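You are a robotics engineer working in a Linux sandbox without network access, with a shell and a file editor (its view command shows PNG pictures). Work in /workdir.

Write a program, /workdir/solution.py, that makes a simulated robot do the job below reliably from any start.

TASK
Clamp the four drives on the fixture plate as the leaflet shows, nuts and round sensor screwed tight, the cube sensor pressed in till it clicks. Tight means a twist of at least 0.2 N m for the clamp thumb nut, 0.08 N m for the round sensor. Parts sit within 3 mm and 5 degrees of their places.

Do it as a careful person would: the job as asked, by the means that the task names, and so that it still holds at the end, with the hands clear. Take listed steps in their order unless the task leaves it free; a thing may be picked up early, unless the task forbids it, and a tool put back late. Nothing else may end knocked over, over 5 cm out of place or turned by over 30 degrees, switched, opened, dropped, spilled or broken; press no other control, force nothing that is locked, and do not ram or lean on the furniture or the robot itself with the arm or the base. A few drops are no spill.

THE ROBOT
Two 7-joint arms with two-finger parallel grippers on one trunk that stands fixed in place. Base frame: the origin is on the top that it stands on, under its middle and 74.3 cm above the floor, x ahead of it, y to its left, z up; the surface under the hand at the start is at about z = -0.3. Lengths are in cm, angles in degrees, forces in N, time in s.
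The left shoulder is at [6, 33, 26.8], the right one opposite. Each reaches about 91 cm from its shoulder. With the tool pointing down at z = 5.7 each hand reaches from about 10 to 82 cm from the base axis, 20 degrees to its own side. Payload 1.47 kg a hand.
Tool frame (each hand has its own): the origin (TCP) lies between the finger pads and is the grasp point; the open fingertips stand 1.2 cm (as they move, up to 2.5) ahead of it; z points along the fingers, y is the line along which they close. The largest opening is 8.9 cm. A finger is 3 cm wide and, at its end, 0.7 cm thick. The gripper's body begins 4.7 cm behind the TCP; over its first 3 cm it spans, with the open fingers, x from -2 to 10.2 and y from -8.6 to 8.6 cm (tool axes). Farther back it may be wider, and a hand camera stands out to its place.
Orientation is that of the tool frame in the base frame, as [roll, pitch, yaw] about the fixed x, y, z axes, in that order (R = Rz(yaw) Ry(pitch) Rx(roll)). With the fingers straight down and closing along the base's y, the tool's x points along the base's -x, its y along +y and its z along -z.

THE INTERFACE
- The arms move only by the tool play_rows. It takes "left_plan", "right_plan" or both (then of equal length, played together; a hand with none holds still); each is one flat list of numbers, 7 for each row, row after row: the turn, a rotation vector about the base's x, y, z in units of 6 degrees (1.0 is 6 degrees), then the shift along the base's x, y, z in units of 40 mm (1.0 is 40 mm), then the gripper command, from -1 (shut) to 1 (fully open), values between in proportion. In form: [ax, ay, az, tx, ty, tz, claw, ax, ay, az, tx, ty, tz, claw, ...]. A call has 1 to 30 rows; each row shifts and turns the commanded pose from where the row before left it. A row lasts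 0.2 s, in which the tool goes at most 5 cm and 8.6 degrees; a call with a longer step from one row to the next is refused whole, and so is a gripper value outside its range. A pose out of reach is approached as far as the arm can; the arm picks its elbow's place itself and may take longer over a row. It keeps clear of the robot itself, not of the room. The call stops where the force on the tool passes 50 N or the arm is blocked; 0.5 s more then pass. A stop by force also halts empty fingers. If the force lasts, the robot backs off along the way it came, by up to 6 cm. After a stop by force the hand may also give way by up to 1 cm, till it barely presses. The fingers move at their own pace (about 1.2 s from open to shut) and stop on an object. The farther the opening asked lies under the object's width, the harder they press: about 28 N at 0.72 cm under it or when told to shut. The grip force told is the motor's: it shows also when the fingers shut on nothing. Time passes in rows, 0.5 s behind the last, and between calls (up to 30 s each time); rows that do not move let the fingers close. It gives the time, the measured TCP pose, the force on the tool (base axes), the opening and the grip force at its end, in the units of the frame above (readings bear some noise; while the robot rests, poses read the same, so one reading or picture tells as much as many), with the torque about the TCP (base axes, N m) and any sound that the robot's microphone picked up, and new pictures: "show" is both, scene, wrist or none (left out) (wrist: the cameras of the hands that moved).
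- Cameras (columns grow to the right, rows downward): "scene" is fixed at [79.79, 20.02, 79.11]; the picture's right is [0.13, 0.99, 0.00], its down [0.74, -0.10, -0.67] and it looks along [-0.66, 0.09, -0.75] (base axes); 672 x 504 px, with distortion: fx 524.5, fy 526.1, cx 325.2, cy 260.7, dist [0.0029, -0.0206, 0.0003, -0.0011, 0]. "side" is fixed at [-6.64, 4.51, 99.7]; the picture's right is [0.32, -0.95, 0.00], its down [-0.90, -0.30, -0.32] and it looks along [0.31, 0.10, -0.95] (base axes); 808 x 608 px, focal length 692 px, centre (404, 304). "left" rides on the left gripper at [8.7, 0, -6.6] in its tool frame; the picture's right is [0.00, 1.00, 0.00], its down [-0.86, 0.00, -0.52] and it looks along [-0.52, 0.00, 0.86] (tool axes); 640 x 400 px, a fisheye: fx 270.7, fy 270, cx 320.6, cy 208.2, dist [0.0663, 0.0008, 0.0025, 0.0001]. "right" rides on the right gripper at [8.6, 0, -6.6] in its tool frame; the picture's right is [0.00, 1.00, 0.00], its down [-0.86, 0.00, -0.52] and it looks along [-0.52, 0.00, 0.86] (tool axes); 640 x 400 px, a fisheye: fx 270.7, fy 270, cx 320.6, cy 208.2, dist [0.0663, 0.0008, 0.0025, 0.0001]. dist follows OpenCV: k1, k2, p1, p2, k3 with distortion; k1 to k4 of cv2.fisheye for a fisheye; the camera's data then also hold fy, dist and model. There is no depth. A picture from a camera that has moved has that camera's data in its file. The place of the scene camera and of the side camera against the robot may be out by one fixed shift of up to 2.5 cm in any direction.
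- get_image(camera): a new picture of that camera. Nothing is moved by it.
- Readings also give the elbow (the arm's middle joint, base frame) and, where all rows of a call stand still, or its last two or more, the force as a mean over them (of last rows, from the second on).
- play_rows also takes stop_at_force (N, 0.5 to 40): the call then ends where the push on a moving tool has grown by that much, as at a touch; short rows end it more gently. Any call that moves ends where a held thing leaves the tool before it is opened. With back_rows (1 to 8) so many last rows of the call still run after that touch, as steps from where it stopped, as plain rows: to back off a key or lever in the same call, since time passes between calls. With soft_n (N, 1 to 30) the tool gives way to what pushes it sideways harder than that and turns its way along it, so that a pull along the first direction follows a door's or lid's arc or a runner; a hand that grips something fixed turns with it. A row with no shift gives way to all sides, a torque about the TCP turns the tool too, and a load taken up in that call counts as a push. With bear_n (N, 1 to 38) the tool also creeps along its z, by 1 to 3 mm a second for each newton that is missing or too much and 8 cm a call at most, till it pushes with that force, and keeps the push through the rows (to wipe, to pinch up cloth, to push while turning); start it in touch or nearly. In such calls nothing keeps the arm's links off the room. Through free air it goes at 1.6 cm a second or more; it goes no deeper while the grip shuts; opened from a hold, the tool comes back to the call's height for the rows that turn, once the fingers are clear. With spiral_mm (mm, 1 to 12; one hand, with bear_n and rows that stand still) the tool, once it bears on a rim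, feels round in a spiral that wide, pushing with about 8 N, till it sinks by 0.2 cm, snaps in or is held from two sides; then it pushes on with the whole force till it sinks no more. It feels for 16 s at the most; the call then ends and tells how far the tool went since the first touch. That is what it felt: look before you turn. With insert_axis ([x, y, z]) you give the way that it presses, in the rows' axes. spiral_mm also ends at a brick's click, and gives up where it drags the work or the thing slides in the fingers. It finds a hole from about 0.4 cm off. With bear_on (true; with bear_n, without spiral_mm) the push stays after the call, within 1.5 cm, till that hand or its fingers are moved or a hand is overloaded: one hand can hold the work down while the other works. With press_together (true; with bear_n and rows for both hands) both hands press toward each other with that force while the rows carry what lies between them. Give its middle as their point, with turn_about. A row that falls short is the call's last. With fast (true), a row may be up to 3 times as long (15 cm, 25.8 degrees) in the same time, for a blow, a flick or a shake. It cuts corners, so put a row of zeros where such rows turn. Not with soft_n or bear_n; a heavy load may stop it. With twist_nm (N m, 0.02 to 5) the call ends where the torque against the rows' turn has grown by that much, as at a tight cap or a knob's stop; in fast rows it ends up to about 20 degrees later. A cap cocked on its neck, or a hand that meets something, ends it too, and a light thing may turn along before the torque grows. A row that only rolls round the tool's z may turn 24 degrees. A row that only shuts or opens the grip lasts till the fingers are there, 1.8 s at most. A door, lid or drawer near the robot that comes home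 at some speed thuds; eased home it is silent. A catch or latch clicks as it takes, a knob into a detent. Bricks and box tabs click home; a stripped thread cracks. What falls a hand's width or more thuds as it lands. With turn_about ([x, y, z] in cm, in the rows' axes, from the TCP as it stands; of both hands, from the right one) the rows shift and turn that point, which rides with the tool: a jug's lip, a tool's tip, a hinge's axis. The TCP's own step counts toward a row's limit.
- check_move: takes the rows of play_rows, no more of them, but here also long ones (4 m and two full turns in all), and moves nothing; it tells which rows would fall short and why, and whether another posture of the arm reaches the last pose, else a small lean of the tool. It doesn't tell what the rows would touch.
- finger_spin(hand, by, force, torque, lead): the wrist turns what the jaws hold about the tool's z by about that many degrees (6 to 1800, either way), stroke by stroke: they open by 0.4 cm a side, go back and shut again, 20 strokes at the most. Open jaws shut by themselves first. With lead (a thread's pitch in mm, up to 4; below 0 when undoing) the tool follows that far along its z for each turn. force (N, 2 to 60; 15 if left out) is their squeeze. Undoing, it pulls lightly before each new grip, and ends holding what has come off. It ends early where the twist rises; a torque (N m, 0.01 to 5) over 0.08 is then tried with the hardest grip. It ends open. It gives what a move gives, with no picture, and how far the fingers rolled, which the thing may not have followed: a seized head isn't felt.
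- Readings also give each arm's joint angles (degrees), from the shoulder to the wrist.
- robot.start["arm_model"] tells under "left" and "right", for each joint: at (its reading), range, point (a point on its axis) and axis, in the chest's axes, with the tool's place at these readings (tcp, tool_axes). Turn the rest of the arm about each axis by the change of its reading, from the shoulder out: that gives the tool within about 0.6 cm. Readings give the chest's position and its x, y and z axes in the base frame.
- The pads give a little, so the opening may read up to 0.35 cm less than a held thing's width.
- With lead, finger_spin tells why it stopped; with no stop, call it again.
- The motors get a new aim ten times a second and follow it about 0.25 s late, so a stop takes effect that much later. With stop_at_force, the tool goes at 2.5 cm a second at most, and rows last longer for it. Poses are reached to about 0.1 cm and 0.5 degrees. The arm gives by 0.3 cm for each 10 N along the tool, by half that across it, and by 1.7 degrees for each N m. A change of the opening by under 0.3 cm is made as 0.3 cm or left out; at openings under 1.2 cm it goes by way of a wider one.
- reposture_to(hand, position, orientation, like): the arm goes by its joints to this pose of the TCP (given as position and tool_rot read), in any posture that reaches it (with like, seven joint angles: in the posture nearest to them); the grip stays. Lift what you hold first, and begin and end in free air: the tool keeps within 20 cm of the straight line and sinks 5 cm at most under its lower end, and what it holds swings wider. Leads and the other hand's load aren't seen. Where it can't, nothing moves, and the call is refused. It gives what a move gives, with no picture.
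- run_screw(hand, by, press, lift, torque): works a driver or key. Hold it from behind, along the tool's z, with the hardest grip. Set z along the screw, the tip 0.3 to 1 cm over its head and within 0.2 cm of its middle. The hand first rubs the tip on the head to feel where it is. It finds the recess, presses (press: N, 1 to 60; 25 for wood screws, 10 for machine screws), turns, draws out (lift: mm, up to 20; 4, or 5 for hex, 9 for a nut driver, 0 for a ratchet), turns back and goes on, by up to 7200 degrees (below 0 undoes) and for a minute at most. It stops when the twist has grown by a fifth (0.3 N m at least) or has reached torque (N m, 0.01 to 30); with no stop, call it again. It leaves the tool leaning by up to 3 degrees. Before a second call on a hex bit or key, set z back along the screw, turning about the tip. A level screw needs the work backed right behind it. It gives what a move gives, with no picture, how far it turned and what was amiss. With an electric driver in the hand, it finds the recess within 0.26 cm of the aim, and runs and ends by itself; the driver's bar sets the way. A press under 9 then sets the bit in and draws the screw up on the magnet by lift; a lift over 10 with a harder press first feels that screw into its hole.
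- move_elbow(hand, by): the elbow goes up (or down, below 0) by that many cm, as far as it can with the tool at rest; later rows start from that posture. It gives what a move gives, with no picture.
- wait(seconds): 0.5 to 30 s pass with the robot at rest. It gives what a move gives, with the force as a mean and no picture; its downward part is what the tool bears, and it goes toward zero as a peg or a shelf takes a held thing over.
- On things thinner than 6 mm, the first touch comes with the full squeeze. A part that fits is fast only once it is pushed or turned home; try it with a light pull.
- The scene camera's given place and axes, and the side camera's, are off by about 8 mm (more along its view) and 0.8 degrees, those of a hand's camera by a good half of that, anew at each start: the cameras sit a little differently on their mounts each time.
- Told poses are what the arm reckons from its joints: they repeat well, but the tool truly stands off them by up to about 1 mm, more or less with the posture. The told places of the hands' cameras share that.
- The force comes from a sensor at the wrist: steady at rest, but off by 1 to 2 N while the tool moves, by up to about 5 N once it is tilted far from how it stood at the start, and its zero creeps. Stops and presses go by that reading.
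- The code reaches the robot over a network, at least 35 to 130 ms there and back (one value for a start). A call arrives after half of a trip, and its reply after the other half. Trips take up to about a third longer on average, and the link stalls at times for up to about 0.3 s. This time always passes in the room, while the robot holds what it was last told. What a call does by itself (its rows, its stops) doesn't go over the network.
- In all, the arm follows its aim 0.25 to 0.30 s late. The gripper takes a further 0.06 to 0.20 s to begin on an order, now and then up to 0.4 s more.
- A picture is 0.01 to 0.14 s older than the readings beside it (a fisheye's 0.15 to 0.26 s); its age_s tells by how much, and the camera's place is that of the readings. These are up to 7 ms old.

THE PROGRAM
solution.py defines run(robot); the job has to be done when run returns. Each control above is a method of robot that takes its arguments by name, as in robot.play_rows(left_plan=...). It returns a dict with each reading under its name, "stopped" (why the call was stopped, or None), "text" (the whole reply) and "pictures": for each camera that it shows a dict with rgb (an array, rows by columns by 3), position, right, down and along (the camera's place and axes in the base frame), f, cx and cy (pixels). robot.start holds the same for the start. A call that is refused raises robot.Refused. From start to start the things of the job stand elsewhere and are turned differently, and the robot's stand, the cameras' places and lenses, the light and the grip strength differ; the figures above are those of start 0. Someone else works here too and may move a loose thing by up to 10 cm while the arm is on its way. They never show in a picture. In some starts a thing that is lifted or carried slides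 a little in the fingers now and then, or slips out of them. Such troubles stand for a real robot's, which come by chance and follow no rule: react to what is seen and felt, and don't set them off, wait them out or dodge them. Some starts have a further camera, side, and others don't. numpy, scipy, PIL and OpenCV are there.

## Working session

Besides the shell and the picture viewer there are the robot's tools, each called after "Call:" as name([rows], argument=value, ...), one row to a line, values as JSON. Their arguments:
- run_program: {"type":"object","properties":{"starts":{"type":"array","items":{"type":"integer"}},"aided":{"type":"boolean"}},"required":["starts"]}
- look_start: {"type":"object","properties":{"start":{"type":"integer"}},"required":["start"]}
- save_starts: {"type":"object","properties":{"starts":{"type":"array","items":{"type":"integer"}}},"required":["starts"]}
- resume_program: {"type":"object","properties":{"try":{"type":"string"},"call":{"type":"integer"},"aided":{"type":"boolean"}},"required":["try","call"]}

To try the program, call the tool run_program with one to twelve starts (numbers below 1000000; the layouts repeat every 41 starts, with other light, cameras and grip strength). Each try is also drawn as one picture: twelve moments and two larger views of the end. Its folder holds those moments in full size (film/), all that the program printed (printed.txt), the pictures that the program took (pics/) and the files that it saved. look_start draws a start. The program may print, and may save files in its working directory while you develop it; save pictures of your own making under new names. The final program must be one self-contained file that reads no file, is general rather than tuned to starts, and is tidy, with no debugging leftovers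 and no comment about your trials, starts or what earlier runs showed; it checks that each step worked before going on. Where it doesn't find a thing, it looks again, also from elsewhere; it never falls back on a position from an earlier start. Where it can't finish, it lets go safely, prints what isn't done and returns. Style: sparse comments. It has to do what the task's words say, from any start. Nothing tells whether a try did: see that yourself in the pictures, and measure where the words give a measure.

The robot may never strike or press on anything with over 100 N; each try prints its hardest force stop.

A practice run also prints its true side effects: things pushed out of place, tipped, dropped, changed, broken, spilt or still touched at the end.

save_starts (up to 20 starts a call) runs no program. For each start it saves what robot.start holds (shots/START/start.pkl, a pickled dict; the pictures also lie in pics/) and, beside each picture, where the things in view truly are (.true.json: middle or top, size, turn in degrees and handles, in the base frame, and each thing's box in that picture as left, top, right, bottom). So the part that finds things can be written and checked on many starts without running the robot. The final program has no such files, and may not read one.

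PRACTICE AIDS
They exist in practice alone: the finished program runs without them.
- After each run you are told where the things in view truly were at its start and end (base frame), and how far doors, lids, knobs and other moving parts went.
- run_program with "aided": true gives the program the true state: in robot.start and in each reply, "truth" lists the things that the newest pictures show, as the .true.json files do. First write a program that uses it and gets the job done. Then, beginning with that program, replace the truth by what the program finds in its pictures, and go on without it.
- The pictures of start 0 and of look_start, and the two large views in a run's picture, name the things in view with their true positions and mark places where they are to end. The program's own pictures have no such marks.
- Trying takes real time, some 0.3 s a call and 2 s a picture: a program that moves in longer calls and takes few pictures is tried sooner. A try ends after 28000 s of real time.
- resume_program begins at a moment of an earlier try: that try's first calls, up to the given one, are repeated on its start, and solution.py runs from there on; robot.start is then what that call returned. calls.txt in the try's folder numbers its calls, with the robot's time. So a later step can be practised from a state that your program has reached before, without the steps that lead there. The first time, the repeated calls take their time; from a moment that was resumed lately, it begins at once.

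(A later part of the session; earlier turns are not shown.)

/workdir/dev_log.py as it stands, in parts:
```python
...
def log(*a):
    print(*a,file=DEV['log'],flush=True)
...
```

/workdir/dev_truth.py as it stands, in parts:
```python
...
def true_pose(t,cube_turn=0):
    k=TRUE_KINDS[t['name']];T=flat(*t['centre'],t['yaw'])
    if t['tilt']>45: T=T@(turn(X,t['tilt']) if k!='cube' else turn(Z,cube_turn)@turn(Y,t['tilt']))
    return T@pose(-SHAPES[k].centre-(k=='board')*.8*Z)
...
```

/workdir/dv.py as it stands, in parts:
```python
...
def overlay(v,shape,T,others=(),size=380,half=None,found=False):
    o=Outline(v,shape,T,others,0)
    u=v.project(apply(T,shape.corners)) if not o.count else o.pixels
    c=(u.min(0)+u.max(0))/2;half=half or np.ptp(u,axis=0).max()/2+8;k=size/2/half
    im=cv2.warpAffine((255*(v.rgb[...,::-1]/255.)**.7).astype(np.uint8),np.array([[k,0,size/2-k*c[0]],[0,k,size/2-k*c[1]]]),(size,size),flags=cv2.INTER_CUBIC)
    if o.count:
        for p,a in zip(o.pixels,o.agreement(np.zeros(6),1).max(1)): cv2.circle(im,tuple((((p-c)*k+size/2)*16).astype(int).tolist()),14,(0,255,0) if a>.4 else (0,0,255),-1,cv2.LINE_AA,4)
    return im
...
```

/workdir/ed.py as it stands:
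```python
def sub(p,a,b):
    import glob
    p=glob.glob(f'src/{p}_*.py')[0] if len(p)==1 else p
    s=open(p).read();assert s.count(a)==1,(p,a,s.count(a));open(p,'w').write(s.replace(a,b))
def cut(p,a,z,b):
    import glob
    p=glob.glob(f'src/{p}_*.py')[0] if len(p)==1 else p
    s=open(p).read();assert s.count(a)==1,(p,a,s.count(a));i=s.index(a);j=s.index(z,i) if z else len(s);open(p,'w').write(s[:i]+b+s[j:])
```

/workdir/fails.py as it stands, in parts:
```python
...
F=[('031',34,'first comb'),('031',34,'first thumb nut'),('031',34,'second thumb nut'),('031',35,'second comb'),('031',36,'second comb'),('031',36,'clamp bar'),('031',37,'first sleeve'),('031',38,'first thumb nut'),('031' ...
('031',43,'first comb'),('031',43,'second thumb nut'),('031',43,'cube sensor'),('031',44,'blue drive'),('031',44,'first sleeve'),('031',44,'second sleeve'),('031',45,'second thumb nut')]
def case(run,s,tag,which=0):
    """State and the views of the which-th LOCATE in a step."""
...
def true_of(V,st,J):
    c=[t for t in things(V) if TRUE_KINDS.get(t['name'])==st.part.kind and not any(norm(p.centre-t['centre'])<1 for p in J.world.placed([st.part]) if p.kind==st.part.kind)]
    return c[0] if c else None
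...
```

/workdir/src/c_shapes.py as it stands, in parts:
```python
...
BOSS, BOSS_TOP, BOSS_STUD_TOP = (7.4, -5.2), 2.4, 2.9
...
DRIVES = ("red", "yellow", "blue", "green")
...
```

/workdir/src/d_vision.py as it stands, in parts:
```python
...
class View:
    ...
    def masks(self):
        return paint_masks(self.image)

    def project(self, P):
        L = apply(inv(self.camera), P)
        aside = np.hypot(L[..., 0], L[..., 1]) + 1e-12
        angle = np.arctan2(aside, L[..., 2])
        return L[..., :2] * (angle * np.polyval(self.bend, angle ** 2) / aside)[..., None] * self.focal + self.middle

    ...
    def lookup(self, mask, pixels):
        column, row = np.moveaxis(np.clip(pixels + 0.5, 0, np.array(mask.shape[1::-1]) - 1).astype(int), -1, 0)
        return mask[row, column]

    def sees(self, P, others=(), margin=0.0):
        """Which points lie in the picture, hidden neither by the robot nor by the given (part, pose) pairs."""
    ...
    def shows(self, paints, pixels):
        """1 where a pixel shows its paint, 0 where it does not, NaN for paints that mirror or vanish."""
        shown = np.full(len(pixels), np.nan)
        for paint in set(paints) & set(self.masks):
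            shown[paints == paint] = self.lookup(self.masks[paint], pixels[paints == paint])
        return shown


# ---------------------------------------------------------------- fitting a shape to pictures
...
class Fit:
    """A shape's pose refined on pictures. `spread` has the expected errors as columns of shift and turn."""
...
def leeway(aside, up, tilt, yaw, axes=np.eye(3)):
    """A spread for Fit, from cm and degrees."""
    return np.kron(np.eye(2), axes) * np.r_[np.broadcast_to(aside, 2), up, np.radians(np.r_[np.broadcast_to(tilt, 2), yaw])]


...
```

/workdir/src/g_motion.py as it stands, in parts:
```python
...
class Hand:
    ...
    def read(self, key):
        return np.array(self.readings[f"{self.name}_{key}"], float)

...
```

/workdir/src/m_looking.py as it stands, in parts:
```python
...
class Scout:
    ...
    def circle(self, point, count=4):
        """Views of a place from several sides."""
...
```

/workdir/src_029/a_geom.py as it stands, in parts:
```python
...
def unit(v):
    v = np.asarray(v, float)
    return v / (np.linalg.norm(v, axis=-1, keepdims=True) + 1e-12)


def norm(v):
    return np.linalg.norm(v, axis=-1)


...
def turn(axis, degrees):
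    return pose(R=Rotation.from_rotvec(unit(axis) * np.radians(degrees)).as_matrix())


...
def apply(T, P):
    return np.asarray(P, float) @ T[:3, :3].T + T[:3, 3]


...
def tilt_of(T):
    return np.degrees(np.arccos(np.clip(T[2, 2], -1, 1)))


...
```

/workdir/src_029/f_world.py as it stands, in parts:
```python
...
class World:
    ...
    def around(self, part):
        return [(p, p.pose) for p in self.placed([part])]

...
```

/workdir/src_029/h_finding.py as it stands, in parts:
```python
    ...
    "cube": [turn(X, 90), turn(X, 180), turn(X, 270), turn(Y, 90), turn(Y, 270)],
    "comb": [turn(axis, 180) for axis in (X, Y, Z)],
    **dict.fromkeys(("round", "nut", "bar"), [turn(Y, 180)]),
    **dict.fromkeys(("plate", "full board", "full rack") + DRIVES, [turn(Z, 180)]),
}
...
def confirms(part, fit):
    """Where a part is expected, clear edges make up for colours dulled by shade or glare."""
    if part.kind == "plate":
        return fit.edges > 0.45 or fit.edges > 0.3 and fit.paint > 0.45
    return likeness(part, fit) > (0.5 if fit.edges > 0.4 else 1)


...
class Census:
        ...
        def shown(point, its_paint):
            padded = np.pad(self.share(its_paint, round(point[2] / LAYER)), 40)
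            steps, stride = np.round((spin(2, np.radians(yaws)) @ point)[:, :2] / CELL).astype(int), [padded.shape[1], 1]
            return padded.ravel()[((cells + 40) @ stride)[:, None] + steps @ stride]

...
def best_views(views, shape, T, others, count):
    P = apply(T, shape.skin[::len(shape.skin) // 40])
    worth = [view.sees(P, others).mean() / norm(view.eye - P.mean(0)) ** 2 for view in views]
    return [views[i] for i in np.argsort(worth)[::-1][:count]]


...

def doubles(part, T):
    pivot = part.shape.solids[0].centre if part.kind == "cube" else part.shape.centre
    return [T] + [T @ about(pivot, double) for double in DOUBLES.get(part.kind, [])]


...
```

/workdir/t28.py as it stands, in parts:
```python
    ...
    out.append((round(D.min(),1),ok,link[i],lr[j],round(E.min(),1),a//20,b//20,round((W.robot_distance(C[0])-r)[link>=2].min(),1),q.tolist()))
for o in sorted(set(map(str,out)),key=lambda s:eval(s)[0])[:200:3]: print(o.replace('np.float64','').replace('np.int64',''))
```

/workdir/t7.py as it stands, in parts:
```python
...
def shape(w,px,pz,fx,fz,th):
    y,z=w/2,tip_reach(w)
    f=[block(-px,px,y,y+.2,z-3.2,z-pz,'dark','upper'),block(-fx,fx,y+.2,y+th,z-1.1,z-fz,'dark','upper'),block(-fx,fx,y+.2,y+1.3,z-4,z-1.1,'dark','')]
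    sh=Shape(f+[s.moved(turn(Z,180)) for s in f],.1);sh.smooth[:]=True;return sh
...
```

```bash
cd /workdir && sed -n 1,58p src/d_vision.py; cat src/g_motion.py
```

```text
from c_shapes import *  #dev


# ---------------------------------------------------------------- pictures

BENCH_COLOUR = np.array([110.0, 135.0, 155.0])


def paint_masks(rgb):
    """For each paint, the pixels of a white-balanced picture that may show it."""
    r, g, b = np.moveaxis(np.log(rgb + 8), -1, 0)
    warm, cool, light = r - g, b - g, rgb.max(-1)
    grey = (np.abs(warm) < 0.13) & (np.abs(cool) < 0.17) & (cool - warm < 0.19)
    dark = (light < 88) & (np.abs(warm) < 0.25) & (np.abs(cool) < 0.2) & ((cool - warm < 0.22) | (light < 50))
    return {
        "bench": (warm < -0.07) & (cool > 0.03) & (cool < 0.27) & (cool - warm > 0.17) & (light > 55),
        "pale": grey & (light > 75),
        "cream": (warm > -0.09) & (warm < 0.15) & (cool > -0.25) & (cool - warm < 0.1) & (light > 45),
        "label": (np.abs(warm) < 0.2) & (np.abs(cool) < 0.25),
        "dark": dark,
        "black": dark & (light < 52),
        "red": (warm > 0.33) & (cool > -0.4) & (cool < 0.25),
        "maroon": (warm > 0.08) & (cool > -0.2) & (cool < warm + 0.07) & (cool < 0.35) & (light > 38),
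        "olive": (warm > -0.2) & (warm < 0.42) & (cool < -0.08) & (light > 30),
        "brass": (warm > -0.06) & (warm < 0.42) & (cool < np.where(light > 200, -0.15, -0.33)) & (light > 35),
        "green": (warm < -0.2) & (cool < -0.12) & (light > 35),
        "blue": (cool > 0.3) & (warm < 0.02) & (light > 45),
        "purple": (warm > 0.1) & (cool > 0.18) & (cool > 0.8 * warm) & (light > 38),
    }


class View:
    """A picture from a hand's fisheye camera, with what of the robot stood in it."""

    def __init__(self, picture, hand):
        self.hand, self.rgb = hand, picture["rgb"]
        axes = Rotation.from_matrix(np.c_[picture["right"], picture["down"], picture["along"]]).as_matrix()
        self.told = pose(picture["position"], axes)
        self.focal = np.array([picture["f"], picture["fy"]])
        self.middle = np.array([picture["cx"], picture["cy"]]) - 0.5
        self.bend = np.r_[1, picture["dist"]][::-1]
        self.tool, self.fingers = hand.pose, finger_solids(hand.opening)
        self.load = hand.load and (hand.load, hand.pose @ hand.held)
        self.spheres = []
        for side in (hand, hand.other):
            C, r, link = side.arm.spheres(side.joints)
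            self.spheres += list(np.c_[C[0], r][(link < 5) | (side is not hand)]) + list(beads(C[0, 0], C[0, 0] - 24 * Z, 5.5, 5))

    @property
    def camera(self):
        return self.told @ self.hand.mount

    @property
    def eye(self):
        return self.camera[:3, 3]

    def image(self):
from f_world import *  #dev


# ---------------------------------------------------------------- moving the arms

PARKED = np.array([-80.0, 12, 0, 70, 0, 105, 0])
TUCKED = np.array([-40.0, 0, 100, 0, 100])
TRANSIT_FLOOR = 8.0


class Trouble(Exception):
    """A step did not go as planned."""


class NoWay(Trouble):
    """An arm cannot get to a pose."""


class Refusal(NoWay):
    """The robot does not take a call."""


class Hand:
    """One arm with its gripper and camera."""

    def __init__(self, robot, name, readings, world):
        self.robot, self.name, self.readings, self.world = robot, name, readings, world
        self.arm = Arm(robot.start["arm_model"][name], np.array(robot.start["chest position"]))
        self.other = None
        self.aim, self.asked = self.pose, FULL_OPENING
        self.mount, self.gains = np.eye(4), np.ones(3)
        self.load = self.held = self.load_width = self.sag = None
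        self.heard, self.shunned, self.rng = "", [], np.random.default_rng(0)

    def read(self, key):
        return np.array(self.readings[f"{self.name}_{key}"], float)

    @property
    def pose(self):
        return pose(self.read("position"), Rotation.from_euler("xyz", self.read("tool_rot"), degrees=True).as_matrix())

    @property
    def joints(self):
        return self.read("joint angles")

    @property
    def opening(self):
        return float(self.read("gripper_width"))

    def call(self, control, **arguments):
        try:
            reply = getattr(self.robot, control)(**arguments)
        except self.robot.Refused as refusal:
            raise Refusal(f"{control} was refused ({refusal})") from refusal
        self.readings.update(reply)
        self.heard += "".join(line for line in reply["text"].splitlines() if line.startswith("heard"))
        return reply

    def check_load(self):
        if self.load and self.opening < self.load_width - 0.3:
            part, self.load = self.load, None
            part.last_seen = apply(self.pose @ self.held, part.shape.centre)
            raise Trouble(f"the {part.name} slipped out of the fingers")

    def unload(self, T):
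        """Notes that the load now rests in a pose."""
        part, self.load = self.load, None
        part.lay(T)
        return part

    def row(self, T, count=1):
        degrees = Rotation.from_matrix(T[:3, :3] @ self.aim[:3, :3].T).as_rotvec(degrees=True)
        claw = np.clip(2 * self.asked / FULL_OPENING - 1, -1, 1)
        return np.r_[degrees / 6 / count, (T - self.aim)[:3, 3] / 4 / count, claw].tolist()

    def can_reach(self, T):
        return "fall short" not in self.call("check_move", **{f"{self.name}_plan": self.row(T)})["text"]

    def play(self, T, count, **options):
        """Moves the commanded pose to T in so many rows; tells whether the move ran to its end."""
        start, way, row = self.aim, (T - self.aim)[:3, 3], self.row(T, count)
        for first in range(0, count, 30):
            reply = self.call("play_rows", **{f"{self.name}_plan": row * min(30, count - first)}, **options)
            if "out of reach" in reply["text"] and not reply["stopped"] and np.any(np.array(gap(self.pose, T)) > (0.25, 3)):
                self.aim = self.pose
                raise NoWay(f"the {self.name} arm does not reach {T[:3, 3].round()}")
            if reply["stopped"]:
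                share = np.clip((self.pose - start)[:3, 3] @ way / (way @ way + 1e-9), -0.2, 1)
                reached = pose(start[:3, 3] + share * way, blend(start, T, share)[:3, :3])
                self.aim = reached if gap(reached, self.pose)[0] < 0.3 else self.pose
                break
        else:
            self.aim = T
        self.check_load()
        return self.aim is T

    def line(self, T, speed=15.0, **options):
        distance, angle = gap(self.aim, T)
        return self.play(T, int(max(angle / 8, distance / (0.2 * speed))) + 1, **options)

    def feel(self, T, force=5.0, speed=2.5):
        """Goes straight toward a pose and stops at a touch; tells whether it got there."""
        return self.line(T, speed, stop_at_force=force)

    def grip(self, opening):
        self.asked = min(opening, FULL_OPENING)
        self.play(self.aim, 1)

    def rest(self):
        self.call("wait", seconds=0.5)
        self.check_load()
        return self.read("wrist_force")

    def look(self):
        self.rest()
        return View(self.call("get_image", camera=self.name)["pictures"][self.name], self)

    def look_askance(self):
        """A view after a roll of the wrist, where there is room for that."""
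        for roll in (-65, 65) if self.joints[6] > 0 else (65, -65):
            q = self.joints + roll * np.eye(7)[6]
            if self.arm.slack(q).min() > 2 and self.clearance(q[None], True)[0] > 1.2 and self.go_to(q):
                return [self.look()]
        return []

    def clearance(self, Q, in_transit=False):
        """The least room round the arm in each posture; in transit the hand and its load count in full."""
        C, r, link = self.arm.spheres(Q)
        if in_transit:
            extra = beads((0, -self.opening / 2, 0), (0, self.opening / 2, 0), 2.5, 2)
            if self.load is not None:
                shape = self.load.shape
                P = apply(self.held, shell(shape.centre - shape.half, shape.centre + shape.half, 3.0))
                extra = np.r_[extra, np.c_[P, np.full(len(P), 0.5)]]
            R, p = self.arm.frames(Q)
            C = np.concatenate([C, extra[:, :3] @ R[7].transpose(0, 2, 1) + p[7][:, None]], 1)
            r, link = np.r_[r, extra[:, 3]], np.r_[link, np.full(len(extra), 8)]

        def between(links, centres, radii):
            mine = np.isin(link, links)
            return (norm(C[:, mine, None] - centres[:, None]) - r[mine, None] - radii).min((1, 2))

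        def own(links):
            return C[:, np.isin(link, links)], r[np.isin(link, links)]

        out = (link >= 2) & ((link < 7) | in_transit)
        P = C[:, out]
        floor = self.world.level + TRANSIT_FLOOR * in_transit
        room = np.min([self.world.distance(P), P[..., 2] - floor, self.world.robot_distance(P),
                       *(norm(P - bump) - 12 for bump in self.world.bumps)], 0)
        if in_transit and self.load:
            # A load stays over the bench.
            room[:, -1] = np.minimum(room[:, -1], on_map(self.world.inland, P[:, -1]))
        far, far_radii, _ = self.other.arm.spheres(self.other.joints if in_transit else PARKED)
        return np.min([(room - r[out]).min(1), between(range(2, 9), far, far_radii) - 3.5, between((4, 5), *own((0, 1))) - 0.2,
                       between((7, 8), *own((0, 1))) + 2.2, between((7, 8), *own((2, 3)))], 0)

    def strain(self, Q):
        """How poor each posture is; infinite where it cannot be used."""
        room, slack = self.clearance(Q), self.arm.slack(Q)
        cost = (2 * np.maximum(0, 4.5 - room) ** 2 + (np.maximum(0, 1 - slack / 25) ** 2).sum(1) * 8
                + (Q[:, 2] / 70) ** 2 + (Q[:, 4] / 90) ** 2 + 10 * np.maximum(0, 1 - np.abs(Q[:, 5]) / 25) ** 2
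                + np.maximum(0, (55 - Q[:, 3]) / 8) ** 2 + 8 * (np.abs(Q[:, 4]) > 100))
        return np.where((room > 1.2) & (slack.min(1) > 3), cost, np.inf)

    def postures(self, poses):
        """Postures at the first pose from which straight moves lead through the others, and their strain."""
        first = self.arm.solve(poses[0])
        if len(first):
            strain = self.strain(first)
            first = first[np.argsort(strain)[:min(30, np.isfinite(strain).sum())]]
        if not len(first):
            return first, np.zeros(0)
        Q, passed, reached = first, [first], np.ones(len(first), bool)
        for A, B in zip(poses, poses[1:]):
            distance, angle = gap(A, B)
            count = int(max(distance / 5, angle / 15)) + 1
            for i in range(count):
                Q, ok = self.arm.follow(Q, blend(A, B, (i + 1) / count))
                reached &= ok
                passed.append(Q)
        strain = np.where(reached, self.strain(np.concatenate(passed)).reshape(len(passed), -1).max(0), np.inf)
        strain += 5 * sum(norm((T - poses[0])[:2, 3]) < 1.5 and gap(T, poses[0])[1] < 14 for T in self.shunned)
        return first[np.isfinite(strain)], strain[np.isfinite(strain)]

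    def route(self, goal):
        """Postures through which the joints can go straight to a goal, or None."""
        start = self.joints
        need = min(1.5, self.clearance(np.array([start, goal]), True).min() - 0.3)

        def free(a, b):
            return self.clearance(np.linspace(a, b, int(np.abs(a - b).max() / 3) + 3), True).min() > need

        if free(start, goal):
            return [goal]
        along, tuck, scatter = self.rng.uniform(0, 1, (3, 1500, 1))
        vias = start + along * (goal - start)
        vias[:, 1:6] += np.maximum(1.5 * tuck - 0.5, 0) * (TUCKED - vias[:, 1:6])
        vias += self.rng.normal(0, 1, vias.shape) * (3 + 50 * scatter ** 2)
        vias = vias[(self.arm.slack(vias).min(1) > 8) & (self.clearance(vias, True) > 3.5)]
        tips, weight = self.arm.frames(vias)[1][7], 5 if self.load else 1
        vias = vias[np.argsort(sum(norm(vias - q) + weight * norm(tips - self.arm.forward(q)[:3, 3]) for q in (start, goal)))]
        trees = [[start]], [[goal]]
        for via in np.r_[vias[:40], vias[40::3]]:
            links = []
            for tree in trees:
                nearest = tree[:1] + sorted(tree[1:], key=lambda path: norm(path[-1] - via) + 20 * len(path))[:2]
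                link = [path + [via] for path in itertools.islice((p for p in nearest if free(p[-1], via)), 1)]
                tree += link
                links += link
            if len(links) == 2:
                return links[0][1:] + links[1][-2::-1]
        return None

    def reposture(self, q):
        """Goes to a posture, in legs short enough for the tool to keep near a straight line."""
        def in_halves():
            return np.abs(self.joints - q).max() > 8 and self.reposture((self.joints + q) / 2) and self.reposture(q)

        path = self.arm.frames(np.linspace(self.joints, q, 15))[1][7]
        if norm(path - np.linspace(path[0], path[-1], 15)).max() > 16 or path[:, 2].min() < path[[0, -1], 2].min() - 3.5:
            return in_halves()
        start = self.joints
        try:
            if "force" in (self.swing(q)["stopped"] or ""):
                if self.pose[2, 3] > self.world.level + 25:
                    self.world.bumps.append(self.pose[:3, 3])
                self.swing(start)
                raise NoWay(f"the {self.name} arm met something on its way")
        except Refusal:
            return in_halves()
        return gap(self.arm.forward(q), self.pose)[0] < 0.4 and np.abs(self.joints - q).max() < 15

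    def swing(self, q):
        T = self.arm.forward(q)
        angles = Rotation.from_matrix(T[:3, :3]).as_euler("xyz", degrees=True)
        reply = self.call("reposture_to", hand=self.name, position=T[:3, 3].tolist(), orientation=angles.tolist(), like=q.tolist())
        self.aim = T if gap(T, self.pose)[0] < 0.4 else self.pose
        self.check_load()
        return reply

    def go_to(self, goal):
        """Goes to a posture; where the arm settles in another on the way, it goes on from there."""
        for _ in range(3):
            route = self.route(goal)
            if not route or all(self.reposture(q) for q in route):
                return bool(route)
        return False

    def travel(self, poses):
        """Goes through free air to the first pose, in a posture that suits the straight moves through the others."""
        self.other.park()
        Q, strain = self.postures(poses)
        for _ in range(5):
            if not len(Q):
                break
            best = Q[np.argmin(strain + np.abs(Q - self.joints).max(1) / 60)]
            if self.go_to(best) and all(map(self.can_reach, poses[1:2])):
                return
            unlike = np.abs(Q - best).max(1) > 15
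            Q, strain = Q[unlike], strain[unlike]
        self.shunned += [poses[0]] * 4
        raise NoWay(f"the {self.name} arm finds no way to {poses[0][:3, 3].round()}")

    def park(self):
        """Swings the arm out to its own side, clear of the work."""
        goal = np.r_[PARKED[:6], np.clip(self.joints[6], -100, 100)]
        if np.abs(self.joints - goal).max() > 15 and not self.go_to(goal):
            raise NoWay(f"the {self.name} arm cannot leave the work")
```

```bash
cd /workdir && cat dev_log.py dev_truth.py exp_drop.py resume.py; cat lg.sh lc.sh ls.sh; cat t57.py t58.py
```

```text
import time as _time, pickle as _pickle, traceback as _tb
_call = Hand.call
DEV={'n':0,'data':[],'log':open('log.txt','w'),'t0':_time.time(),'truth':[]}
np.set_printoptions(linewidth=200,suppress=True,precision=2)
def log(*a):
    print(*a,file=DEV['log'],flush=True)
def _logged(self, control, **a):
    try: r=_call(self, control, **a)
    except Refusal as e:
        log('   REFUSED',control,e,np.round(a.get('like',0)),np.round(a.get('position',0),1)); raise
    DEV['n']+=1
    if control not in('get_image',):
        L=self.readings;h=self.name
        known=('time_s','chest','left_','right_')
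        extra=[l for l in r['text'].split('\n') if not l.startswith(known) and 'joints allow' not in l]
        o={k:v for k,v in a.items() if not k.endswith('plan') and k not in('position','orientation','like','hand','seconds')}
        n=len(a.get(h+'_plan',[]))//7
        if control=='check_move':
            if 'fall short' in r['text']: log('   CHECK',extra)
        elif control!='wait' or extra or DEV.get('all'):
            log(f"   #{DEV['n']} {L['time_s']} {h[0]} {control[:6]}{n or ''} {o or ''} p{L[h+'_position']} r{L[h+'_tool_rot']} F{L[h+'_wrist_force']} T{L[h+'_wrist_torque']} w{L[h+'_gripper_width']}/{L[h+'_gripper_force']}".replace(', ',',').replace("'",''),
              ('q'+str(np.round(L[h+'_joint angles']).astype(int).tolist()).replace(' ','')+' d%.0f'%np.abs(self.joints-a.get('like',self.joints)).max()) if control in('reposture_to','finger_spin') else '',' | '.join(extra))
    else:
        c=a['camera'];DEV['truth']=r.get('truth') or []
        DEV['data'].append(dict(n=DEV['n'],tag=DEV.get('tag'),hand=self.name,camera=c,pic={k:v for k,v in r['pictures'][c].items() if k!='rgb'},tool=self.pose,opening=self.opening,
             q={k.name:k.joints for k in (self,self.other)},truth=r.get('truth'),load=self.load and self.load.name,held=self.held,mount=self.mount,gains=self.gains,level=self.world.level,
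             parts={p.name:(p.kind,None if p.pose is None else p.pose.copy()) for p in self.world.parts}))
    return r
Hand.call=_logged
def dump():
    _pickle.dump(DEV['data'],open('views.pkl','wb'))
    if 'job' in DEV:
        J=DEV['job'];W=J.world
        _pickle.dump(DEV.get('states',[]),open('states.pkl','wb'))
def snapshot(tag):
    J=DEV['job'];W=J.world
    DEV.setdefault('states',[]).append(dict(n=DEV['n'],tag=tag,level=W.level,maps=(W.leaflets,W.bench,W.clutter,W.bare),parts=[(p.kind,p.name,p.pose,p.last_seen) for p in W.parts],
        hands=[(h.name,h.mount,h.gains,h.aim,h.asked) for h in J.hands],steps=[(s.part in J.scout.built,s.fastened) for s in J.steps]))
def off(part,T):
    c=[t for t in DEV['truth'] if TRUE_KINDS.get(t['name'])==part.kind]
    if T is None or not c: return '-'
    m=apply(T,part.shape.centre);t=min(c,key=lambda t:norm(m-t['centre']))
    return 'off%s yaw%.1f tilt%.1f/%s'%(m-t['centre']+(part.kind=='board')*.8*Z,wrap(yaw_of(T)-t['yaw'],180),tilt_of(T),t['tilt'])
def patch(owner,name,after,before=None):
    f=owner[name] if isinstance(owner,dict) else getattr(owner,name)
    def g(*a,**k):
        t=_time.process_time()
        if before: before(*a,**k)
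        r=f(*a,**k);DEV['dt']=_time.process_time()-t
        try: after(r,*a,**k)
        except Exception: log(_tb.format_exc())
        return r
    owner.__setitem__(name,g) if isinstance(owner,dict) else setattr(owner,name,g)
def _surveyed(r,self):
    DEV['truth']=[t for d in DEV['data'] for t in d['truth'] or []]
    log('SURVEY level %.2f cpu %.0f'%(self.world.level,DEV['dt']))
    for p in self.world.parts: log('  s',p.name,None if p.pose is None else p.centre,off(p,p.pose))
patch(Scout,'survey',_surveyed)
patch(Scout,'fit',lambda f,self,part,views,T,aside,up=.08:log('  fit v%d'%(len(DEV['data'])-1),part.name,len(views),aside,'e%.2f p%.2f s%.2f n%.0f'%(f.edges,f.paint,f.score,f.evidence),'moved',apply(f.pose,part.shape.centre)-apply(T,part.shape.centre),off(part,f.pose)))
def _sl(r,self,hand,view):
    c,w,slid=self.note;T=view.tool@hand.held
    log('  load v%d'%(len(DEV['data'])-1),'close e%.2f n%.0f wide e%.2f'%(c.edges,c.evidence,w.edges),'SLID' if slid else '','by',apply(hand.held,hand.load.shape.centre)-apply(DEV['held'],hand.load.shape.centre),'%.1f'%gap(hand.held,DEV['held'])[1],off(hand.load,T))
patch(Scout,'sight_load',_sl,lambda self,hand,view:DEV.update(held=hand.held))
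patch(Scout,'locate',lambda r,self,part,*a:log('LOCATED',part.name,part.centre,off(part,part.pose)),lambda self,part,*a:log('LOCATE',part.name))
patch(Census,'find',lambda r,self,part,*a:log('  find',part.name,r,self.note[:2],self.note[2] and 's%.2f'%self.note[2].score,'%.0fs'%DEV['dt']))
def _plan(r,hands,part,seats,sweep,ahead=True):
    if ahead: log('PLAN',part.name,'sweep',sweep,r and (r[0].name,'cost %.1f'%r[1].cost,'open %.2f'%r[1].opening,'seat' if any(r[2] is s for s in seats) else 'bench',r[2][:3,3]),'%.0fs'%DEV['dt'])
patch(globals(),'plan',_plan)
def _do(self,step):
    DEV['tag']=step.part.name;log('STEP',step.part.name,'call',DEV['n'],'t',self.hands[0].readings['time_s']);snapshot(step.part.name);dump()
patch(Job,'do',lambda r,self,step:log('DONE',step.part.name,DEV.get('misfit')),_do)
patch(Step,'sits',lambda r,self,*a:DEV.update(misfit=np.array(self.misfit())))
patch(Job,'offer',lambda r,self,hand,T,entry:log('  offered',(hand.pose-T)[:3,3]),lambda self,hand,T,entry:log('  offer',T[:3,3]))
patch(Job,'__init__',lambda r,self,robot:DEV.update(job=self))
patch(Trouble,'__init__',lambda r,self,*a:isinstance(self,Refusal) or log('TROUBLE',*a))
_run=run
def run(robot):
    try: _run(robot)
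    except Exception as e: log(_tb.format_exc());print('CRASH',repr(e)[:100])
    finally: log('END t',DEV['job'].hands[0].readings['time_s'],'real %.0f'%(_time.time()-DEV['t0']));dump()
TRUE_KINDS={'fixture plate':'plate','comb block':'comb','red test drive':'red','yellow test drive':'yellow','blue test drive':'blue','green test drive':'green',
 'spacer sleeve':'sleeve','clamp bar':'bar','clamp thumb nut':'nut','round sensor':'round','cube sensor':'cube','peg board':'board'}
def true_pose(t,cube_turn=0):
    k=TRUE_KINDS[t['name']];T=flat(*t['centre'],t['yaw'])
    if t['tilt']>45: T=T@(turn(X,t['tilt']) if k!='cube' else turn(Z,cube_turn)@turn(Y,t['tilt']))
    return T@pose(-SHAPES[k].centre-(k=='board')*.8*Z)
def true_world(things):
    W=World();n={}
    for t in things:
        k=TRUE_KINDS.get(t['name'])
        if k:
            n[k]=n.get(k,0)+1;p=Part(k,k+str(n[k]));p.pose=true_pose(t);W.parts.append(p)
            if k=='plate': W.level=t['foot_top_z'][0]
    P={p.name:p for p in W.parts}
    if 'board1' not in P:
        b=P['board1']=Part('board','board1');b.pose=pose((P['sleeve1'].pose[:3,3]+P['sleeve2'].pose[:3,3])/2,P['sleeve1'].pose[:3,:3])@shift(0,-6.2,-.6);W.parts.append(b)
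    r=Part('rack','rack1');r.pose=P['red1'].pose@shift(-1.3,0,-.6);W.parts.append(r)
    occ=np.zeros(GRID.shape[:2],bool);beh=GRID[...,0]>62
    for t in things:
        if 'leaflet' in t['name']: L=apply(inv(flat(*t['centre'][:2],0,t['yaw']+90)@shift(-t['size'][1]/2)),on_grid(0));beh|=(L[...,0]>-.3)&(abs(L[...,1])<22)
        elif t['name'] not in TRUE_KINDS and 'leaflet' not in t['name'] and 'drive' not in t['name']:
            L=(GRID-t['centre'][:2])@turn(Z,t['yaw'])[:2,:2];occ|=(np.abs(L)<np.array(t['size'][:2])/2+1).all(-1)
    L=apply(inv(P['board1'].pose),np.concatenate([GRID,GRID[...,:1]*0],-1));occ|=(L[...,0]>10)&(np.abs(L[...,1])<10)
    W.bench=GRID[...,1]<max(42,max(p.pose[1,3] for p in W.parts)+3);W.leaflets=ndimage.distance_transform_edt(~beh,(CELL*.866,CELL))-.2;W.bare=ndimage.distance_transform_edt(W.bench&~occ&~beh)*CELL
    W.inland=(ndimage.distance_transform_edt(W.bench)-ndimage.distance_transform_edt(~W.bench))*CELL
    W.clutter=ndimage.distance_transform_edt(~occ)*CELL
    return W
def seats(kind):
    if kind=='comb': return [flat(0,-POCKET_Y,PLATE_TOP,0),flat(0,POCKET_Y,PLATE_TOP,180)]
    if kind in DRIVES: return [shift(SLOTS[DRIVES.index(kind)],0,PLATE_TOP+SLOT_FLOOR)]
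    top=SLEEVE_SEAT+SLEEVE_LENGTH
    if kind=='sleeve': return [shift(x,0,SLEEVE_SEAT) for x in(-STUD_X,STUD_X)]
    if kind=='bar': return [shift(z=top)]
    if kind=='nut': return [shift(x,0,top+BAR_THICKNESS) for x in(-STUD_X,STUD_X)]
    if kind=='cube': return [shift(z=top+BAR_THICKNESS)]
    return [shift(*BOSS,BOSS_TOP)]
def ways(kind): return {'bar':(0,180),'cube':(0,90,180,270),'nut':ANY_WAY,'round':range(0,360,15),'sleeve':ANY_WAY}.get(kind,(0,))
def spots(W,part):
    P=np.array([(x,y,W.level+.3) for x in np.arange(18,48,1.5) for y in np.arange(-20,70,1.5)])
    d=np.minimum(np.minimum(W.distance(P,[part],10),W.robot_distance(P)-6),9);c=(9-d)*.6+norm(P-part.centre)/20;out=[]
    for i in np.argsort(c):
        if d[i]>3 and all(norm(P[i]-q)>5 for q,_ in out): out.append((P[i],c[i]))
    return out[:6]
_do1,_lift1,_bring1=Job.do,Job.lift,Job.bring
def _drop(hand):
    log('DROP',hand.load.name,DEV['mode'],(hand.pose@hand.held)[:3,3]);DEV['mode']=None
    part,hand.load=hand.load,None
    hand.grip(hand.opening+0.5);hand.load=part;hand.grip(0)
def _expdo(self,step):
    rng=DEV.setdefault('rng',np.random.default_rng(int(abs(self.plate.pose[0,3])*1e4)))
    DEV['mode']=rng.choice(['rise','way',None],p=[.25,.25,.5])
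    if step.part.kind in DRIVES and sum(p.kind=='comb' for p in self.scout.built)<2: return
    if step.part.kind in('nut','cube') and not any(p.kind=='bar' for p in self.scout.built): return
    if step.part.kind=='bar' and sum(p.kind=='sleeve' for p in self.scout.built)<2: return
    try:
        with contextlib.redirect_stdout(None): _do1(self,step)
    except Trouble as t: log('FAILED',step.part.name,t);print('FAILED',t)
def _explift(self,hand):
    if DEV['mode']=='rise':
        hand.feel(shift(z=2.5)@hand.aim,38);hand.line(blend(hand.aim,self.above(hand,hand.aim),DEV['rng'].uniform(.1,1)),8);_drop(hand)
    _lift1(self,hand)
def _expbring(self,hand,place,base,entry,sweep=0):
    if DEV['mode']=='way':
        T=self.above(hand,(base.pose@place if base else place)@inv(hand.held))
        with contextlib.suppress(NoWay): hand.travel([blend(hand.aim,T,DEV['rng'].uniform(.05,1))])
        _drop(hand)
    return _bring1(self,hand,place,base,entry,sweep)
Job.do,Job.lift,Job.bring=_expdo,_explift,_expbring
# resume.py RUN START TAG : dev build that starts from the state saved at that step
import sys,pickle,zlib,base64,os,numpy as np
run,s,tag=sys.argv[1:4]
st=[x for x in pickle.load(open(f'runs/{run}_start{s}/states.pkl','rb')) if x['tag']==tag][0]
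st['maps']=[(m.dtype.name,m.astype(np.float16).tobytes()) for m in st['maps']]
def plain(x):
    if isinstance(x,np.ndarray): return ('arr',x.tolist())
    if isinstance(x,(list,tuple)): return [plain(y) for y in x]
    return x.item() if isinstance(x,np.generic) else x
blob=base64.b64encode(zlib.compress(pickle.dumps({k:plain(v) for k,v in st.items()}),9))
open('/tmp/dev_resume.py','w').write(f'''
import zlib,base64
def _arr(x): return np.array(x[1]) if isinstance(x,tuple) else [_arr(y) for y in x] if isinstance(x,list) else x
ST={{k:_arr(v) for k,v in _pickle.loads(zlib.decompress(base64.b64decode({blob!r}))).items()}}
def _resume(self):
    J=DEV['job'];W=J.world;W.level=ST['level'];DEV['n']=ST['n']
    W.leaflets,W.bench,W.clutter,W.bare=[np.frombuffer(b,np.float16).reshape(GRID.shape[:2]).astype(t) for t,b in ST['maps']]
    W.inland=(ndimage.distance_transform_edt(W.bench)-ndimage.distance_transform_edt(~W.bench))*CELL
    W.parts+=[Part(k,n) for k,n,_,_ in ST['parts'][len(W.parts):]]
    for p,(k,n,T,l) in zip(W.parts,ST['parts']): p.pose,p.last_seen=T,l
    J.hands.sort(key=lambda h:h.name!=ST['hands'][0][0])
    for h,x in zip(J.hands,ST['hands']): h.mount,h.gains,h.aim,h.asked=x[1:]
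    for h in J.hands:
        if gap(h.aim,h.pose)[0]>.5: h.aim,h.asked=h.pose,h.opening
    for s,x in zip(J.steps,ST['steps']): s.done,s.fastened=x
    for p in W.parts:
        if p.pose is not None: p.lay(W.settled(p,p.pose))
    for s in J.steps:
        if s.done: self.build_in(s)
Scout.survey=_resume
_do0=Job.do
Job.do=lambda self,step:step.done or _do0(self,step)
''')
os.system('./mk.sh /tmp/dev_resume.py '+' '.join(sys.argv[4:]));print('call',st['n'])
#!/bin/bash
# lg.sh RUN START : the log without calls
grep -E '^(  (fit|s|load|offer|offered|find) |[A-Z]{3})' runs/$1_start$2/log.txt | cut -c1-${3:-170}
#!/bin/bash
# lc.sh RUN START FROM_PATTERN COUNT : compact log with calls
grep -A ${4:-60} -m1 -E "$3" runs/$1_start$2/log.txt | sed 's/stopped in row \([0-9]*\) ([a-z]* hand): the force on the tool changed.*/TOUCH\1/; s/{stop_at_force: /{/; s/ T\[[^]]*\]//; s/play_r/p/; s/^ *//' | cut -c1-${5:-210}
#!/bin/bash
# ls.sh RUN START "step" PATTERN N WIDTH
awk -v s="STEP $3" 'index($0,"STEP ")==1{on=index($0,s)==1} on' runs/$1_start$2/log.txt | grep -E "${4:-DROP|PLAN|LOCATED|TROUBLE|DONE|find}" | sed -E 's/ T\[[^]]*\]//; s/play_r/p/; s/stop_at_force: //; s/^ +//; s/(first|second) (thumb )?//; s/stopped: .*touch.*/TOUCH/; s/ +/ /g' | head -${5:-14} | cut -c1-${6:-150}
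import sys,glob,re,collections
ok=collections.Counter()
for f in sorted(glob.glob(f'runs/{sys.argv[1]}_*/log.txt')):
    for seg in open(f).read().split('\nSTEP ')[1:]:
        L=seg.split('\n');d=[l for l in L if l.startswith('DROP')]
        T=[' '.join(re.sub(r'(the )?(first|second|clamp|red|blue|green|yellow|round|cube) (thumb )?\w+ ?','',l[8:]).split()[:4]) for l in L if l.startswith('TROUBLE')]
        if not d and not any('FAILED' in l for l in L): continue
        done=any(l.startswith('DONE') for l in L);name=L[0].split(' call')[0]
        mode='rise' if d and 'rise' in d[0] else 'way'
        ok[name.split()[-1] if 'sensor' not in name else name.split()[0],mode,done]+=1
        if len(T)>2 or not done: print(f[14:-8],name,mode,'OK' if done else 'FAIL',dict(collections.Counter(T[1:])))
print(sorted(ok.items()))
from fails import *
for k in map(int,sys.argv[1:]):
    J,W,st,V=case(*F[k],-1);p=st.part;t=true_of(V,st,J)
    print(F[k][1:],t and (t['centre'],t['tilt']),'believed',None if p.pose is None else (p.centre.round(1),round(tilt_of(p.pose))))
    if p.pose is None: continue
    up=side_up(p.pose)
    for name,gs in [('turn',[g for s in next_sides(p.shape,up) for g in turning_grasps(p,up,s)]),('shift',list(shifting_grasps(p,up)))]:
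        r=sorted([(tight(W,p,p.pose@g.tool,g),g) for g in gs],key=lambda s:-float(s[0].split()[0]))
        print('  ',name,[a for a,g in r[:3]],'reach',sum(np.isfinite(arm_strain(h,p,g,p.pose@g.tool,0)) for a,g in r if float(a.split()[0])>0 for h in J.hands))
    print('   goals',len(bench_goals(W,p,up)),[len(bench_goals(W,p,s)) for s in next_sides(p.shape,up)])
```

```bash
cd /workdir && cat > t59.py <<'E'
from fails import *
J,W,st,V=case(*F[16],0);p=st.part;t=true_of(V,st,J);T=true_pose(t);print(t['centre'],len(V))
bv=best_views(V,p.shape,T,W.around(p),8)
cv2.imwrite('v/a.png',np.hstack([overlay(v,p.shape,T,size=180,half=22) for v in bv]))
for v in bv:
    px=v.project(apply(T,np.array([[.9,0,1.9],[0,.9,1.9],[-.9,0,1.9],[0,-.9,1.9]])));print(v.lookup(v.image,px).round().astype(int).tolist(), v.lookup(v.rgb,px).tolist()[0])
f=Fit(bv[:4],p.shape,T,leeway(.1,.1,2,2));print(f.edges,f.paint,f.score)
f=Fit(bv[:7],p.shape,T,leeway(.1,.1,2,2));print(f.edges,f.paint,f.score)
E
OMP_NUM_THREADS=1 python3 t59.py; ./ls.sh 031 45 "second thumb"
```

```text
[45.8, 25.2, 0.2] 11
[[211, 211, 205], [211, 211, 208], [211, 211, 210], [211, 211, 211]] [255, 255, 248]
[[215, 214, 210], [214, 214, 208], [214, 214, 204], [215, 214, 206]] [250, 249, 245]
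[[211, 211, 208], [211, 211, 211], [210, 211, 209], [211, 211, 209]] [254, 254, 252]
[[118, 92, 38], [118, 92, 41], [117, 91, 39], [116, 89, 38]] [142, 111, 45]
[[118, 91, 40], [115, 90, 40], [111, 89, 46], [114, 88, 39]] [145, 112, 49]
[[211, 210, 146], [211, 210, 135], [207, 207, 139], [211, 210, 139]] [255, 255, 176]
[[200, 167, 83], [186, 156, 83], [180, 152, 85], [193, 158, 73]] [235, 195, 94]
[[201, 164, 77], [202, 163, 75], [186, 154, 84], [193, 155, 71]] [236, 191, 87]
0.4640738836612214 0.2515255082664428 0.11672641946107076
0.584892894199688 0.487771128886682 0.2852938672815805
find nut False ([0.45, 0.45, 0.41], [0.11, 0.06, 0.05, 0.08, 0.09, 0.0, 0.01, 0.03, 0.0, 0.04]) s0.27 3s
TROUBLE the nut is not to be seen
find nut False ([0.48, 0.47, 0.39], [0.12, 0.09, 0.08, 0.09]) s0.27 2s
TROUBLE the nut is not to be seen
find nut False ([0.47, 0.46, 0.4], [0.12, 0.08, 0.1, 0.09, 0.0]) s0.28 2s
TROUBLE the nut is not to be seen
find nut False ([0.45, 0.44, 0.39], [0.13, 0.08, 0.1, 0.09, 0.03]) s0.28 3s
TROUBLE the nut is not to be seen
find nut False ([0.45, 0.45, 0.39], [0.11, 0.08, 0.1, 0.08, 0.04, 0.0]) s0.27 3s
TROUBLE the nut is not to be seen
find nut False ([0.46, 0.46, 0.4], [0.12, 0.06, 0.1, 0.08, 0.03]) s0.28 2s
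TROUBLE the nut is not to be seen
find nut False ([0.46, 0.46, 0.42], [0.12, 0.09, 0.04, 0.1, 0.09, 0.0]) s0.27 2s
TROUBLE the nut is not to be seen
```

View /workdir/v/a.png

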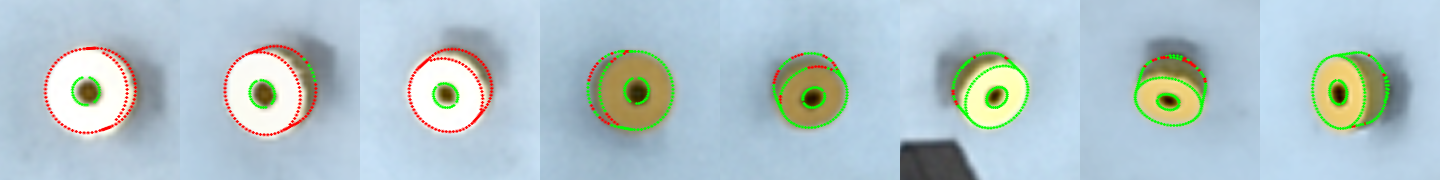

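```bash
cd /workdir && cat > t60.py <<'E'
import glob,re,collections,numpy as np,sys
D=collections.defaultdict(list)
for r in sys.argv[1:]:
  for f in sorted(glob.glob(f'runs/{r}_*/log.txt')):
    for l in open(f):
        m=re.match(r'  fit v(\d+) (.*) (\d+) ([\d.]+) e([\d.]+) p([\d.]+) s([\d.]+) n(\d+) moved .* off\[(.*?)\]',l)
        if m:
            o=np.linalg.norm(np.array(m[9].split(),float));k=m[2].split()[0] if 'sensor' in m[2] or 'drive' in m[2] else m[2].split()[-1]
            D[k].append((float(m[7]),float(m[5]),float(m[6]),int(m[8]),round(o,1),f[5:-8]+'v'+m[1]))
for k,v in D.items():
    g=sorted(x for x in v if x[4]<.5);b=sorted((x for x in v if x[4]>=1),reverse=True)
    print(k,len(g),'pct',np.percentile([x[0] for x in g],[1,5,25,50]).round(2),'low',[x[1:4]+x[5:] for x in g[:3]],'| false',len(b),[x[1:] for x in b[:3]])
E
python3 t60.py 024 025 029 031 | sed 's/np.float64//g; s/_start/:/g' | tr -d "' "
```

```text
round502pct[0.130.180.430.54]low[(0.3,0.39,40,031:36v20),(0.33,0.37,44,029:32v20),(0.32,0.39,39,025:23v15)]|false62[(0.15,0.05,128,(18.5),029:26v21),(0.15,0.05,120,(14.3),031:44v16),(0.15,0.05,115,(13.2),031:40v16)]
plate1291pct[0.310.360.450.51]low[(0.57,0.13,76,024:20v73),(0.57,0.15,148,024:20v79),(0.36,0.53,208,024:14v111)]|false5[(0.19,0.88,1393,(2.0),024:14v16),(0.19,0.88,1374,(2.2),024:14v16),(0.18,0.9,1401,(1.5),024:14v16)]
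comb531pct[0.320.50.590.64]low[(0.29,0.98,132,025:8v62),(0.3,0.98,132,025:8v52),(0.3,0.99,133,025:8v42)]|false209[(0.77,1.0,65,(5.1),031:35v79),(0.73,1.0,90,(5.1),031:35v80),(0.68,1.0,159,(5.4),031:35v100)]
red218pct[0.580.670.740.8]low[(0.66,0.67,90,031:38v92),(0.63,0.92,317,024:13v59),(0.63,0.92,317,024:13v59)]|false12[(0.16,0.05,166,(13.6),024:16v48),(0.15,0.05,161,(13.6),024:4v48),(0.14,0.05,141,(16.9),025:18v39)]
yellow214pct[0.410.50.770.82]low[(0.8,0.39,165,031:40v60),(0.73,0.57,275,024:15v44),(0.73,0.57,275,024:15v44)]|false14[(0.31,0.32,100,(26.4),024:15v44),(0.13,0.3,114,(24.8),024:13v68),(0.17,0.14,179,(21.4),024:4v57)]
blue230pct[0.450.520.70.77]low[(0.52,0.57,79,031:38v104),(0.67,0.62,99,029:29v42),(0.61,0.73,290,024:13v77)]|false53[(0.75,0.94,49,(2.1),031:38v109),(0.72,0.89,120,(2.2),031:38v110),(0.71,0.81,71,(2.2),031:38v110)]
green254pct[0.350.50.610.71]low[(0.53,0.57,97,024:14v74),(0.43,0.72,199,031:40v78),(0.6,0.53,91,025:5v47)]|false18[(0.14,0.41,209,(2.2),031:40v72),(0.18,0.08,228,(17.0),031:39v62),(0.16,0.05,105,(23.8),031:45v137)]
sleeve487pct[0.090.190.330.41]low[(0.36,0.09,57,031:38v156),(0.43,0.1,37,031:40v107),(0.4,0.17,39,031:45v157)]|false132[(0.53,0.93,35,(7.8),031:40v126),(0.55,0.81,22,(8.7),031:37v79),(0.54,0.83,29,(8.1),031:37v91)]
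bar373pct[0.470.520.660.75]low[(0.73,0.63,183,024:15v69),(0.68,0.69,297,029:19v100),(0.71,0.66,263,024:16v115)]|false85[(0.46,0.82,136,(43.0),031:36v110),(0.46,0.82,135,(43.0),031:36v118),(0.46,0.8,135,(42.9),031:36v106)]
nut527pct[0.310.510.580.63]low[(0.42,0.68,66,025:22v84),(0.46,0.63,113,031:38v193),(0.43,0.7,66,029:22v77)]|false109[(0.19,0.05,8,(18.9),031:43v136),(0.18,0.05,40,(18.5),029:19v76),(0.17,0.05,107,(8.4),031:34v209)]
cube500pct[0.250.320.480.55]low[(0.53,0.41,43,025:18v85),(0.54,0.41,41,029:19v93),(0.57,0.4,41,024:19v105)]|false37[(0.24,0.05,7,(33.0),025:22v98),(0.23,0.05,5,(33.0),025:22v98),(0.2,0.07,71,(18.0),024:3v105)]
board90pct[0.590.640.740.76]low[(0.61,0.91,469,024:20v16),(0.63,0.95,429,024:20v60),(0.64,0.95,412,025:8v46)]|false1[(0.45,0.83,489,(1.7),031:43v184)]
```

```bash
cd /workdir && cat > /tmp/e.py <<'E'
from ed import *
sub('d','''            shown[paints == paint] = self.lookup(self.masks[paint], pixels[paints == paint])
''','''            shown[paints == paint] = self.lookup(self.masks[paint], pixels[paints == paint])
        # Glare can burn brass white.
        shown[(paints == "brass") & (self.lookup(self.rgb, pixels).min(-1) > 225)] = 0.7
''')
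sub('h','''    "comb": [turn(axis, 180) for axis in (X, Y, Z)],
''','''    **dict.fromkeys(("comb",) + DRIVES, [turn(axis, 180) for axis in (X, Y, Z)]),
''')
sub('h','''("plate", "full board", "full rack") + DRIVES, [turn''','''("plate", "full board", "full rack"), [turn''')
sub('h','''def doubles(part, T):''','''def marks_seen(views, shape, T, others):
    """How far the pictures lack a drive's own colour where, in this pose, it has its label and its connector."""
    total = 0.0
    for view, (mark, normal) in itertools.product(views, zip(shape.solids[1:], (-X, Y))):
        P = apply(T, mark.centre + 0.4 * (np.r_[mark.low, mark.high] - mark.centre))
        facing = unit(view.eye - P[0]) @ T[:3, :3] @ normal
        if facing > 0.2:
            total += facing * np.mean(view.sees(P, others) * (0.5 - view.lookup(view.masks[shape.solids[0].paint], view.project(P))))
    return total


def doubles(part, T):''')
sub('h','''        if part.kind == "plate":
            return Fit(views, BOSS''','''        if part.kind in DRIVES:
            return marks_seen(views, shape, A, others) + 0.1 * (A is T)
        if part.kind == "plate":
            return Fit(views, BOSS''')
E
PYTHONPATH=. python3 /tmp/e.py; OMP_NUM_THREADS=1 python3 t59.py | tail -2
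cat > t61.py <<'E'
from fails import *
import re
for f in sorted(glob.glob('runs/0[23][59 1]_*/log.txt')):
    run,s=f[5:8],int(f[14:-8])
    if run not in('029','031'): continue
    for seg in open(f).read().split('\nSTEP ')[1:]:
        tag=seg.split(' call')[0]
        if 'drive' in tag and '\nLOCATE '+tag in seg:
            try: J,W,st,V=case(run,s,tag,0)
            except Exception as e: print(run,s,tag,'ERR',e);continue
            p=st.part
            if p.pose is None: continue
            t=true_of(V,st,J)
            print(run,s,tag[:3],len(V),t and t['tilt'],round(tilt_of(p.pose)),np.round([marks_seen(V,p.shape,A,W.around(p)) for A in doubles(p,p.pose)],2))
E
OMP_NUM_THREADS=1 python3 t61.py
```

```text
0.726679802097777 0.6650019713076641 0.483243500904485
0.7329988770439335 0.7330855198808388 0.537350862849823
029 27 red 4 11 11 [ 0.2   0.21 -0.02 -0.13]
031 37 yel 4 0 0 [ 0.25  0.17 -0.07  0.13]
031 37 gre 4 0 0 [ 0.26  0.27 -0.47 -0.25]
031 38 blu 4 0 89 [-1.45  0.   -1.56 -0.3 ]
031 39 yel 4 0 0 [-0.1  -0.08 -0.49 -0.47]
031 39 blu 4 0 0 [ 0.44  0.06 -0.07 -0.45]
031 39 gre 4 90 89 [1.54 1.65 0.   0.  ]
031 40 red 4 0 0 [ 0.31 -0.07  0.14 -0.06]
031 40 gre 4 90 90 [ 0.14 -0.12 -1.63 -1.82]
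031 44 yel 4 0 0 [0.17 0.16 0.14 0.  ]
031 45 red 4 0 0 [0.24 0.16 0.24 0.  ]
031 45 yel 4 0 0 [ 0.07  0.06 -0.07 -0.05]
031 45 gre 4 0 0 [ 0.34  0.06 -0.47 -0.44]
```

```bash
cd /workdir && cat > t62.py <<'E'
from fails import *
rows=[]
for f in [('031',39,'green drive'),('031',40,'green drive'),('031',37,'green drive')]:
    J,W,st,V=case(*f,0);p=st.part
    r=[]
    for v in V:
        u=v.project(apply(p.pose,p.shape.corners));c=(u.min(0)+u.max(0))/2;half=np.ptp(u,axis=0).max()/2+6;k=300/2/half
        im=cv2.warpAffine((255*(v.rgb[...,::-1]/255.)**.7).astype(np.uint8),np.array([[k,0,150-k*c[0]],[0,k,150-k*c[1]]]),(300,300),flags=cv2.INTER_CUBIC)
        q=v.project(apply(p.pose,[0,5.6,3]));cv2.circle(im,tuple(((q-c)*k+150).astype(int).tolist()),3,(0,0,255),-1);r.append(im)
    rows.append(np.hstack(r))
cv2.imwrite('v/a.png',np.vstack(rows))
E
OMP_NUM_THREADS=1 python3 t62.py; grep -l "drive.*tilt0.[0-9]/180" runs/031*/log.txt; grep -h "drive.*/180" runs/031*/log.txt | cut -c1-40
```

```text
runs/031_start39/log.txt
  fit v74 green drive 2 0.1 e0.67 p0.87 
  fit v75 green drive 1 0.25 e0.69 p0.88
  fit v76 green drive 1 0.25 e0.82 p0.91
  fit v76 green drive 2 0.08 e0.74 p0.95
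  fit v80 green drive 2 0.1 e0.71 p0.97 
```

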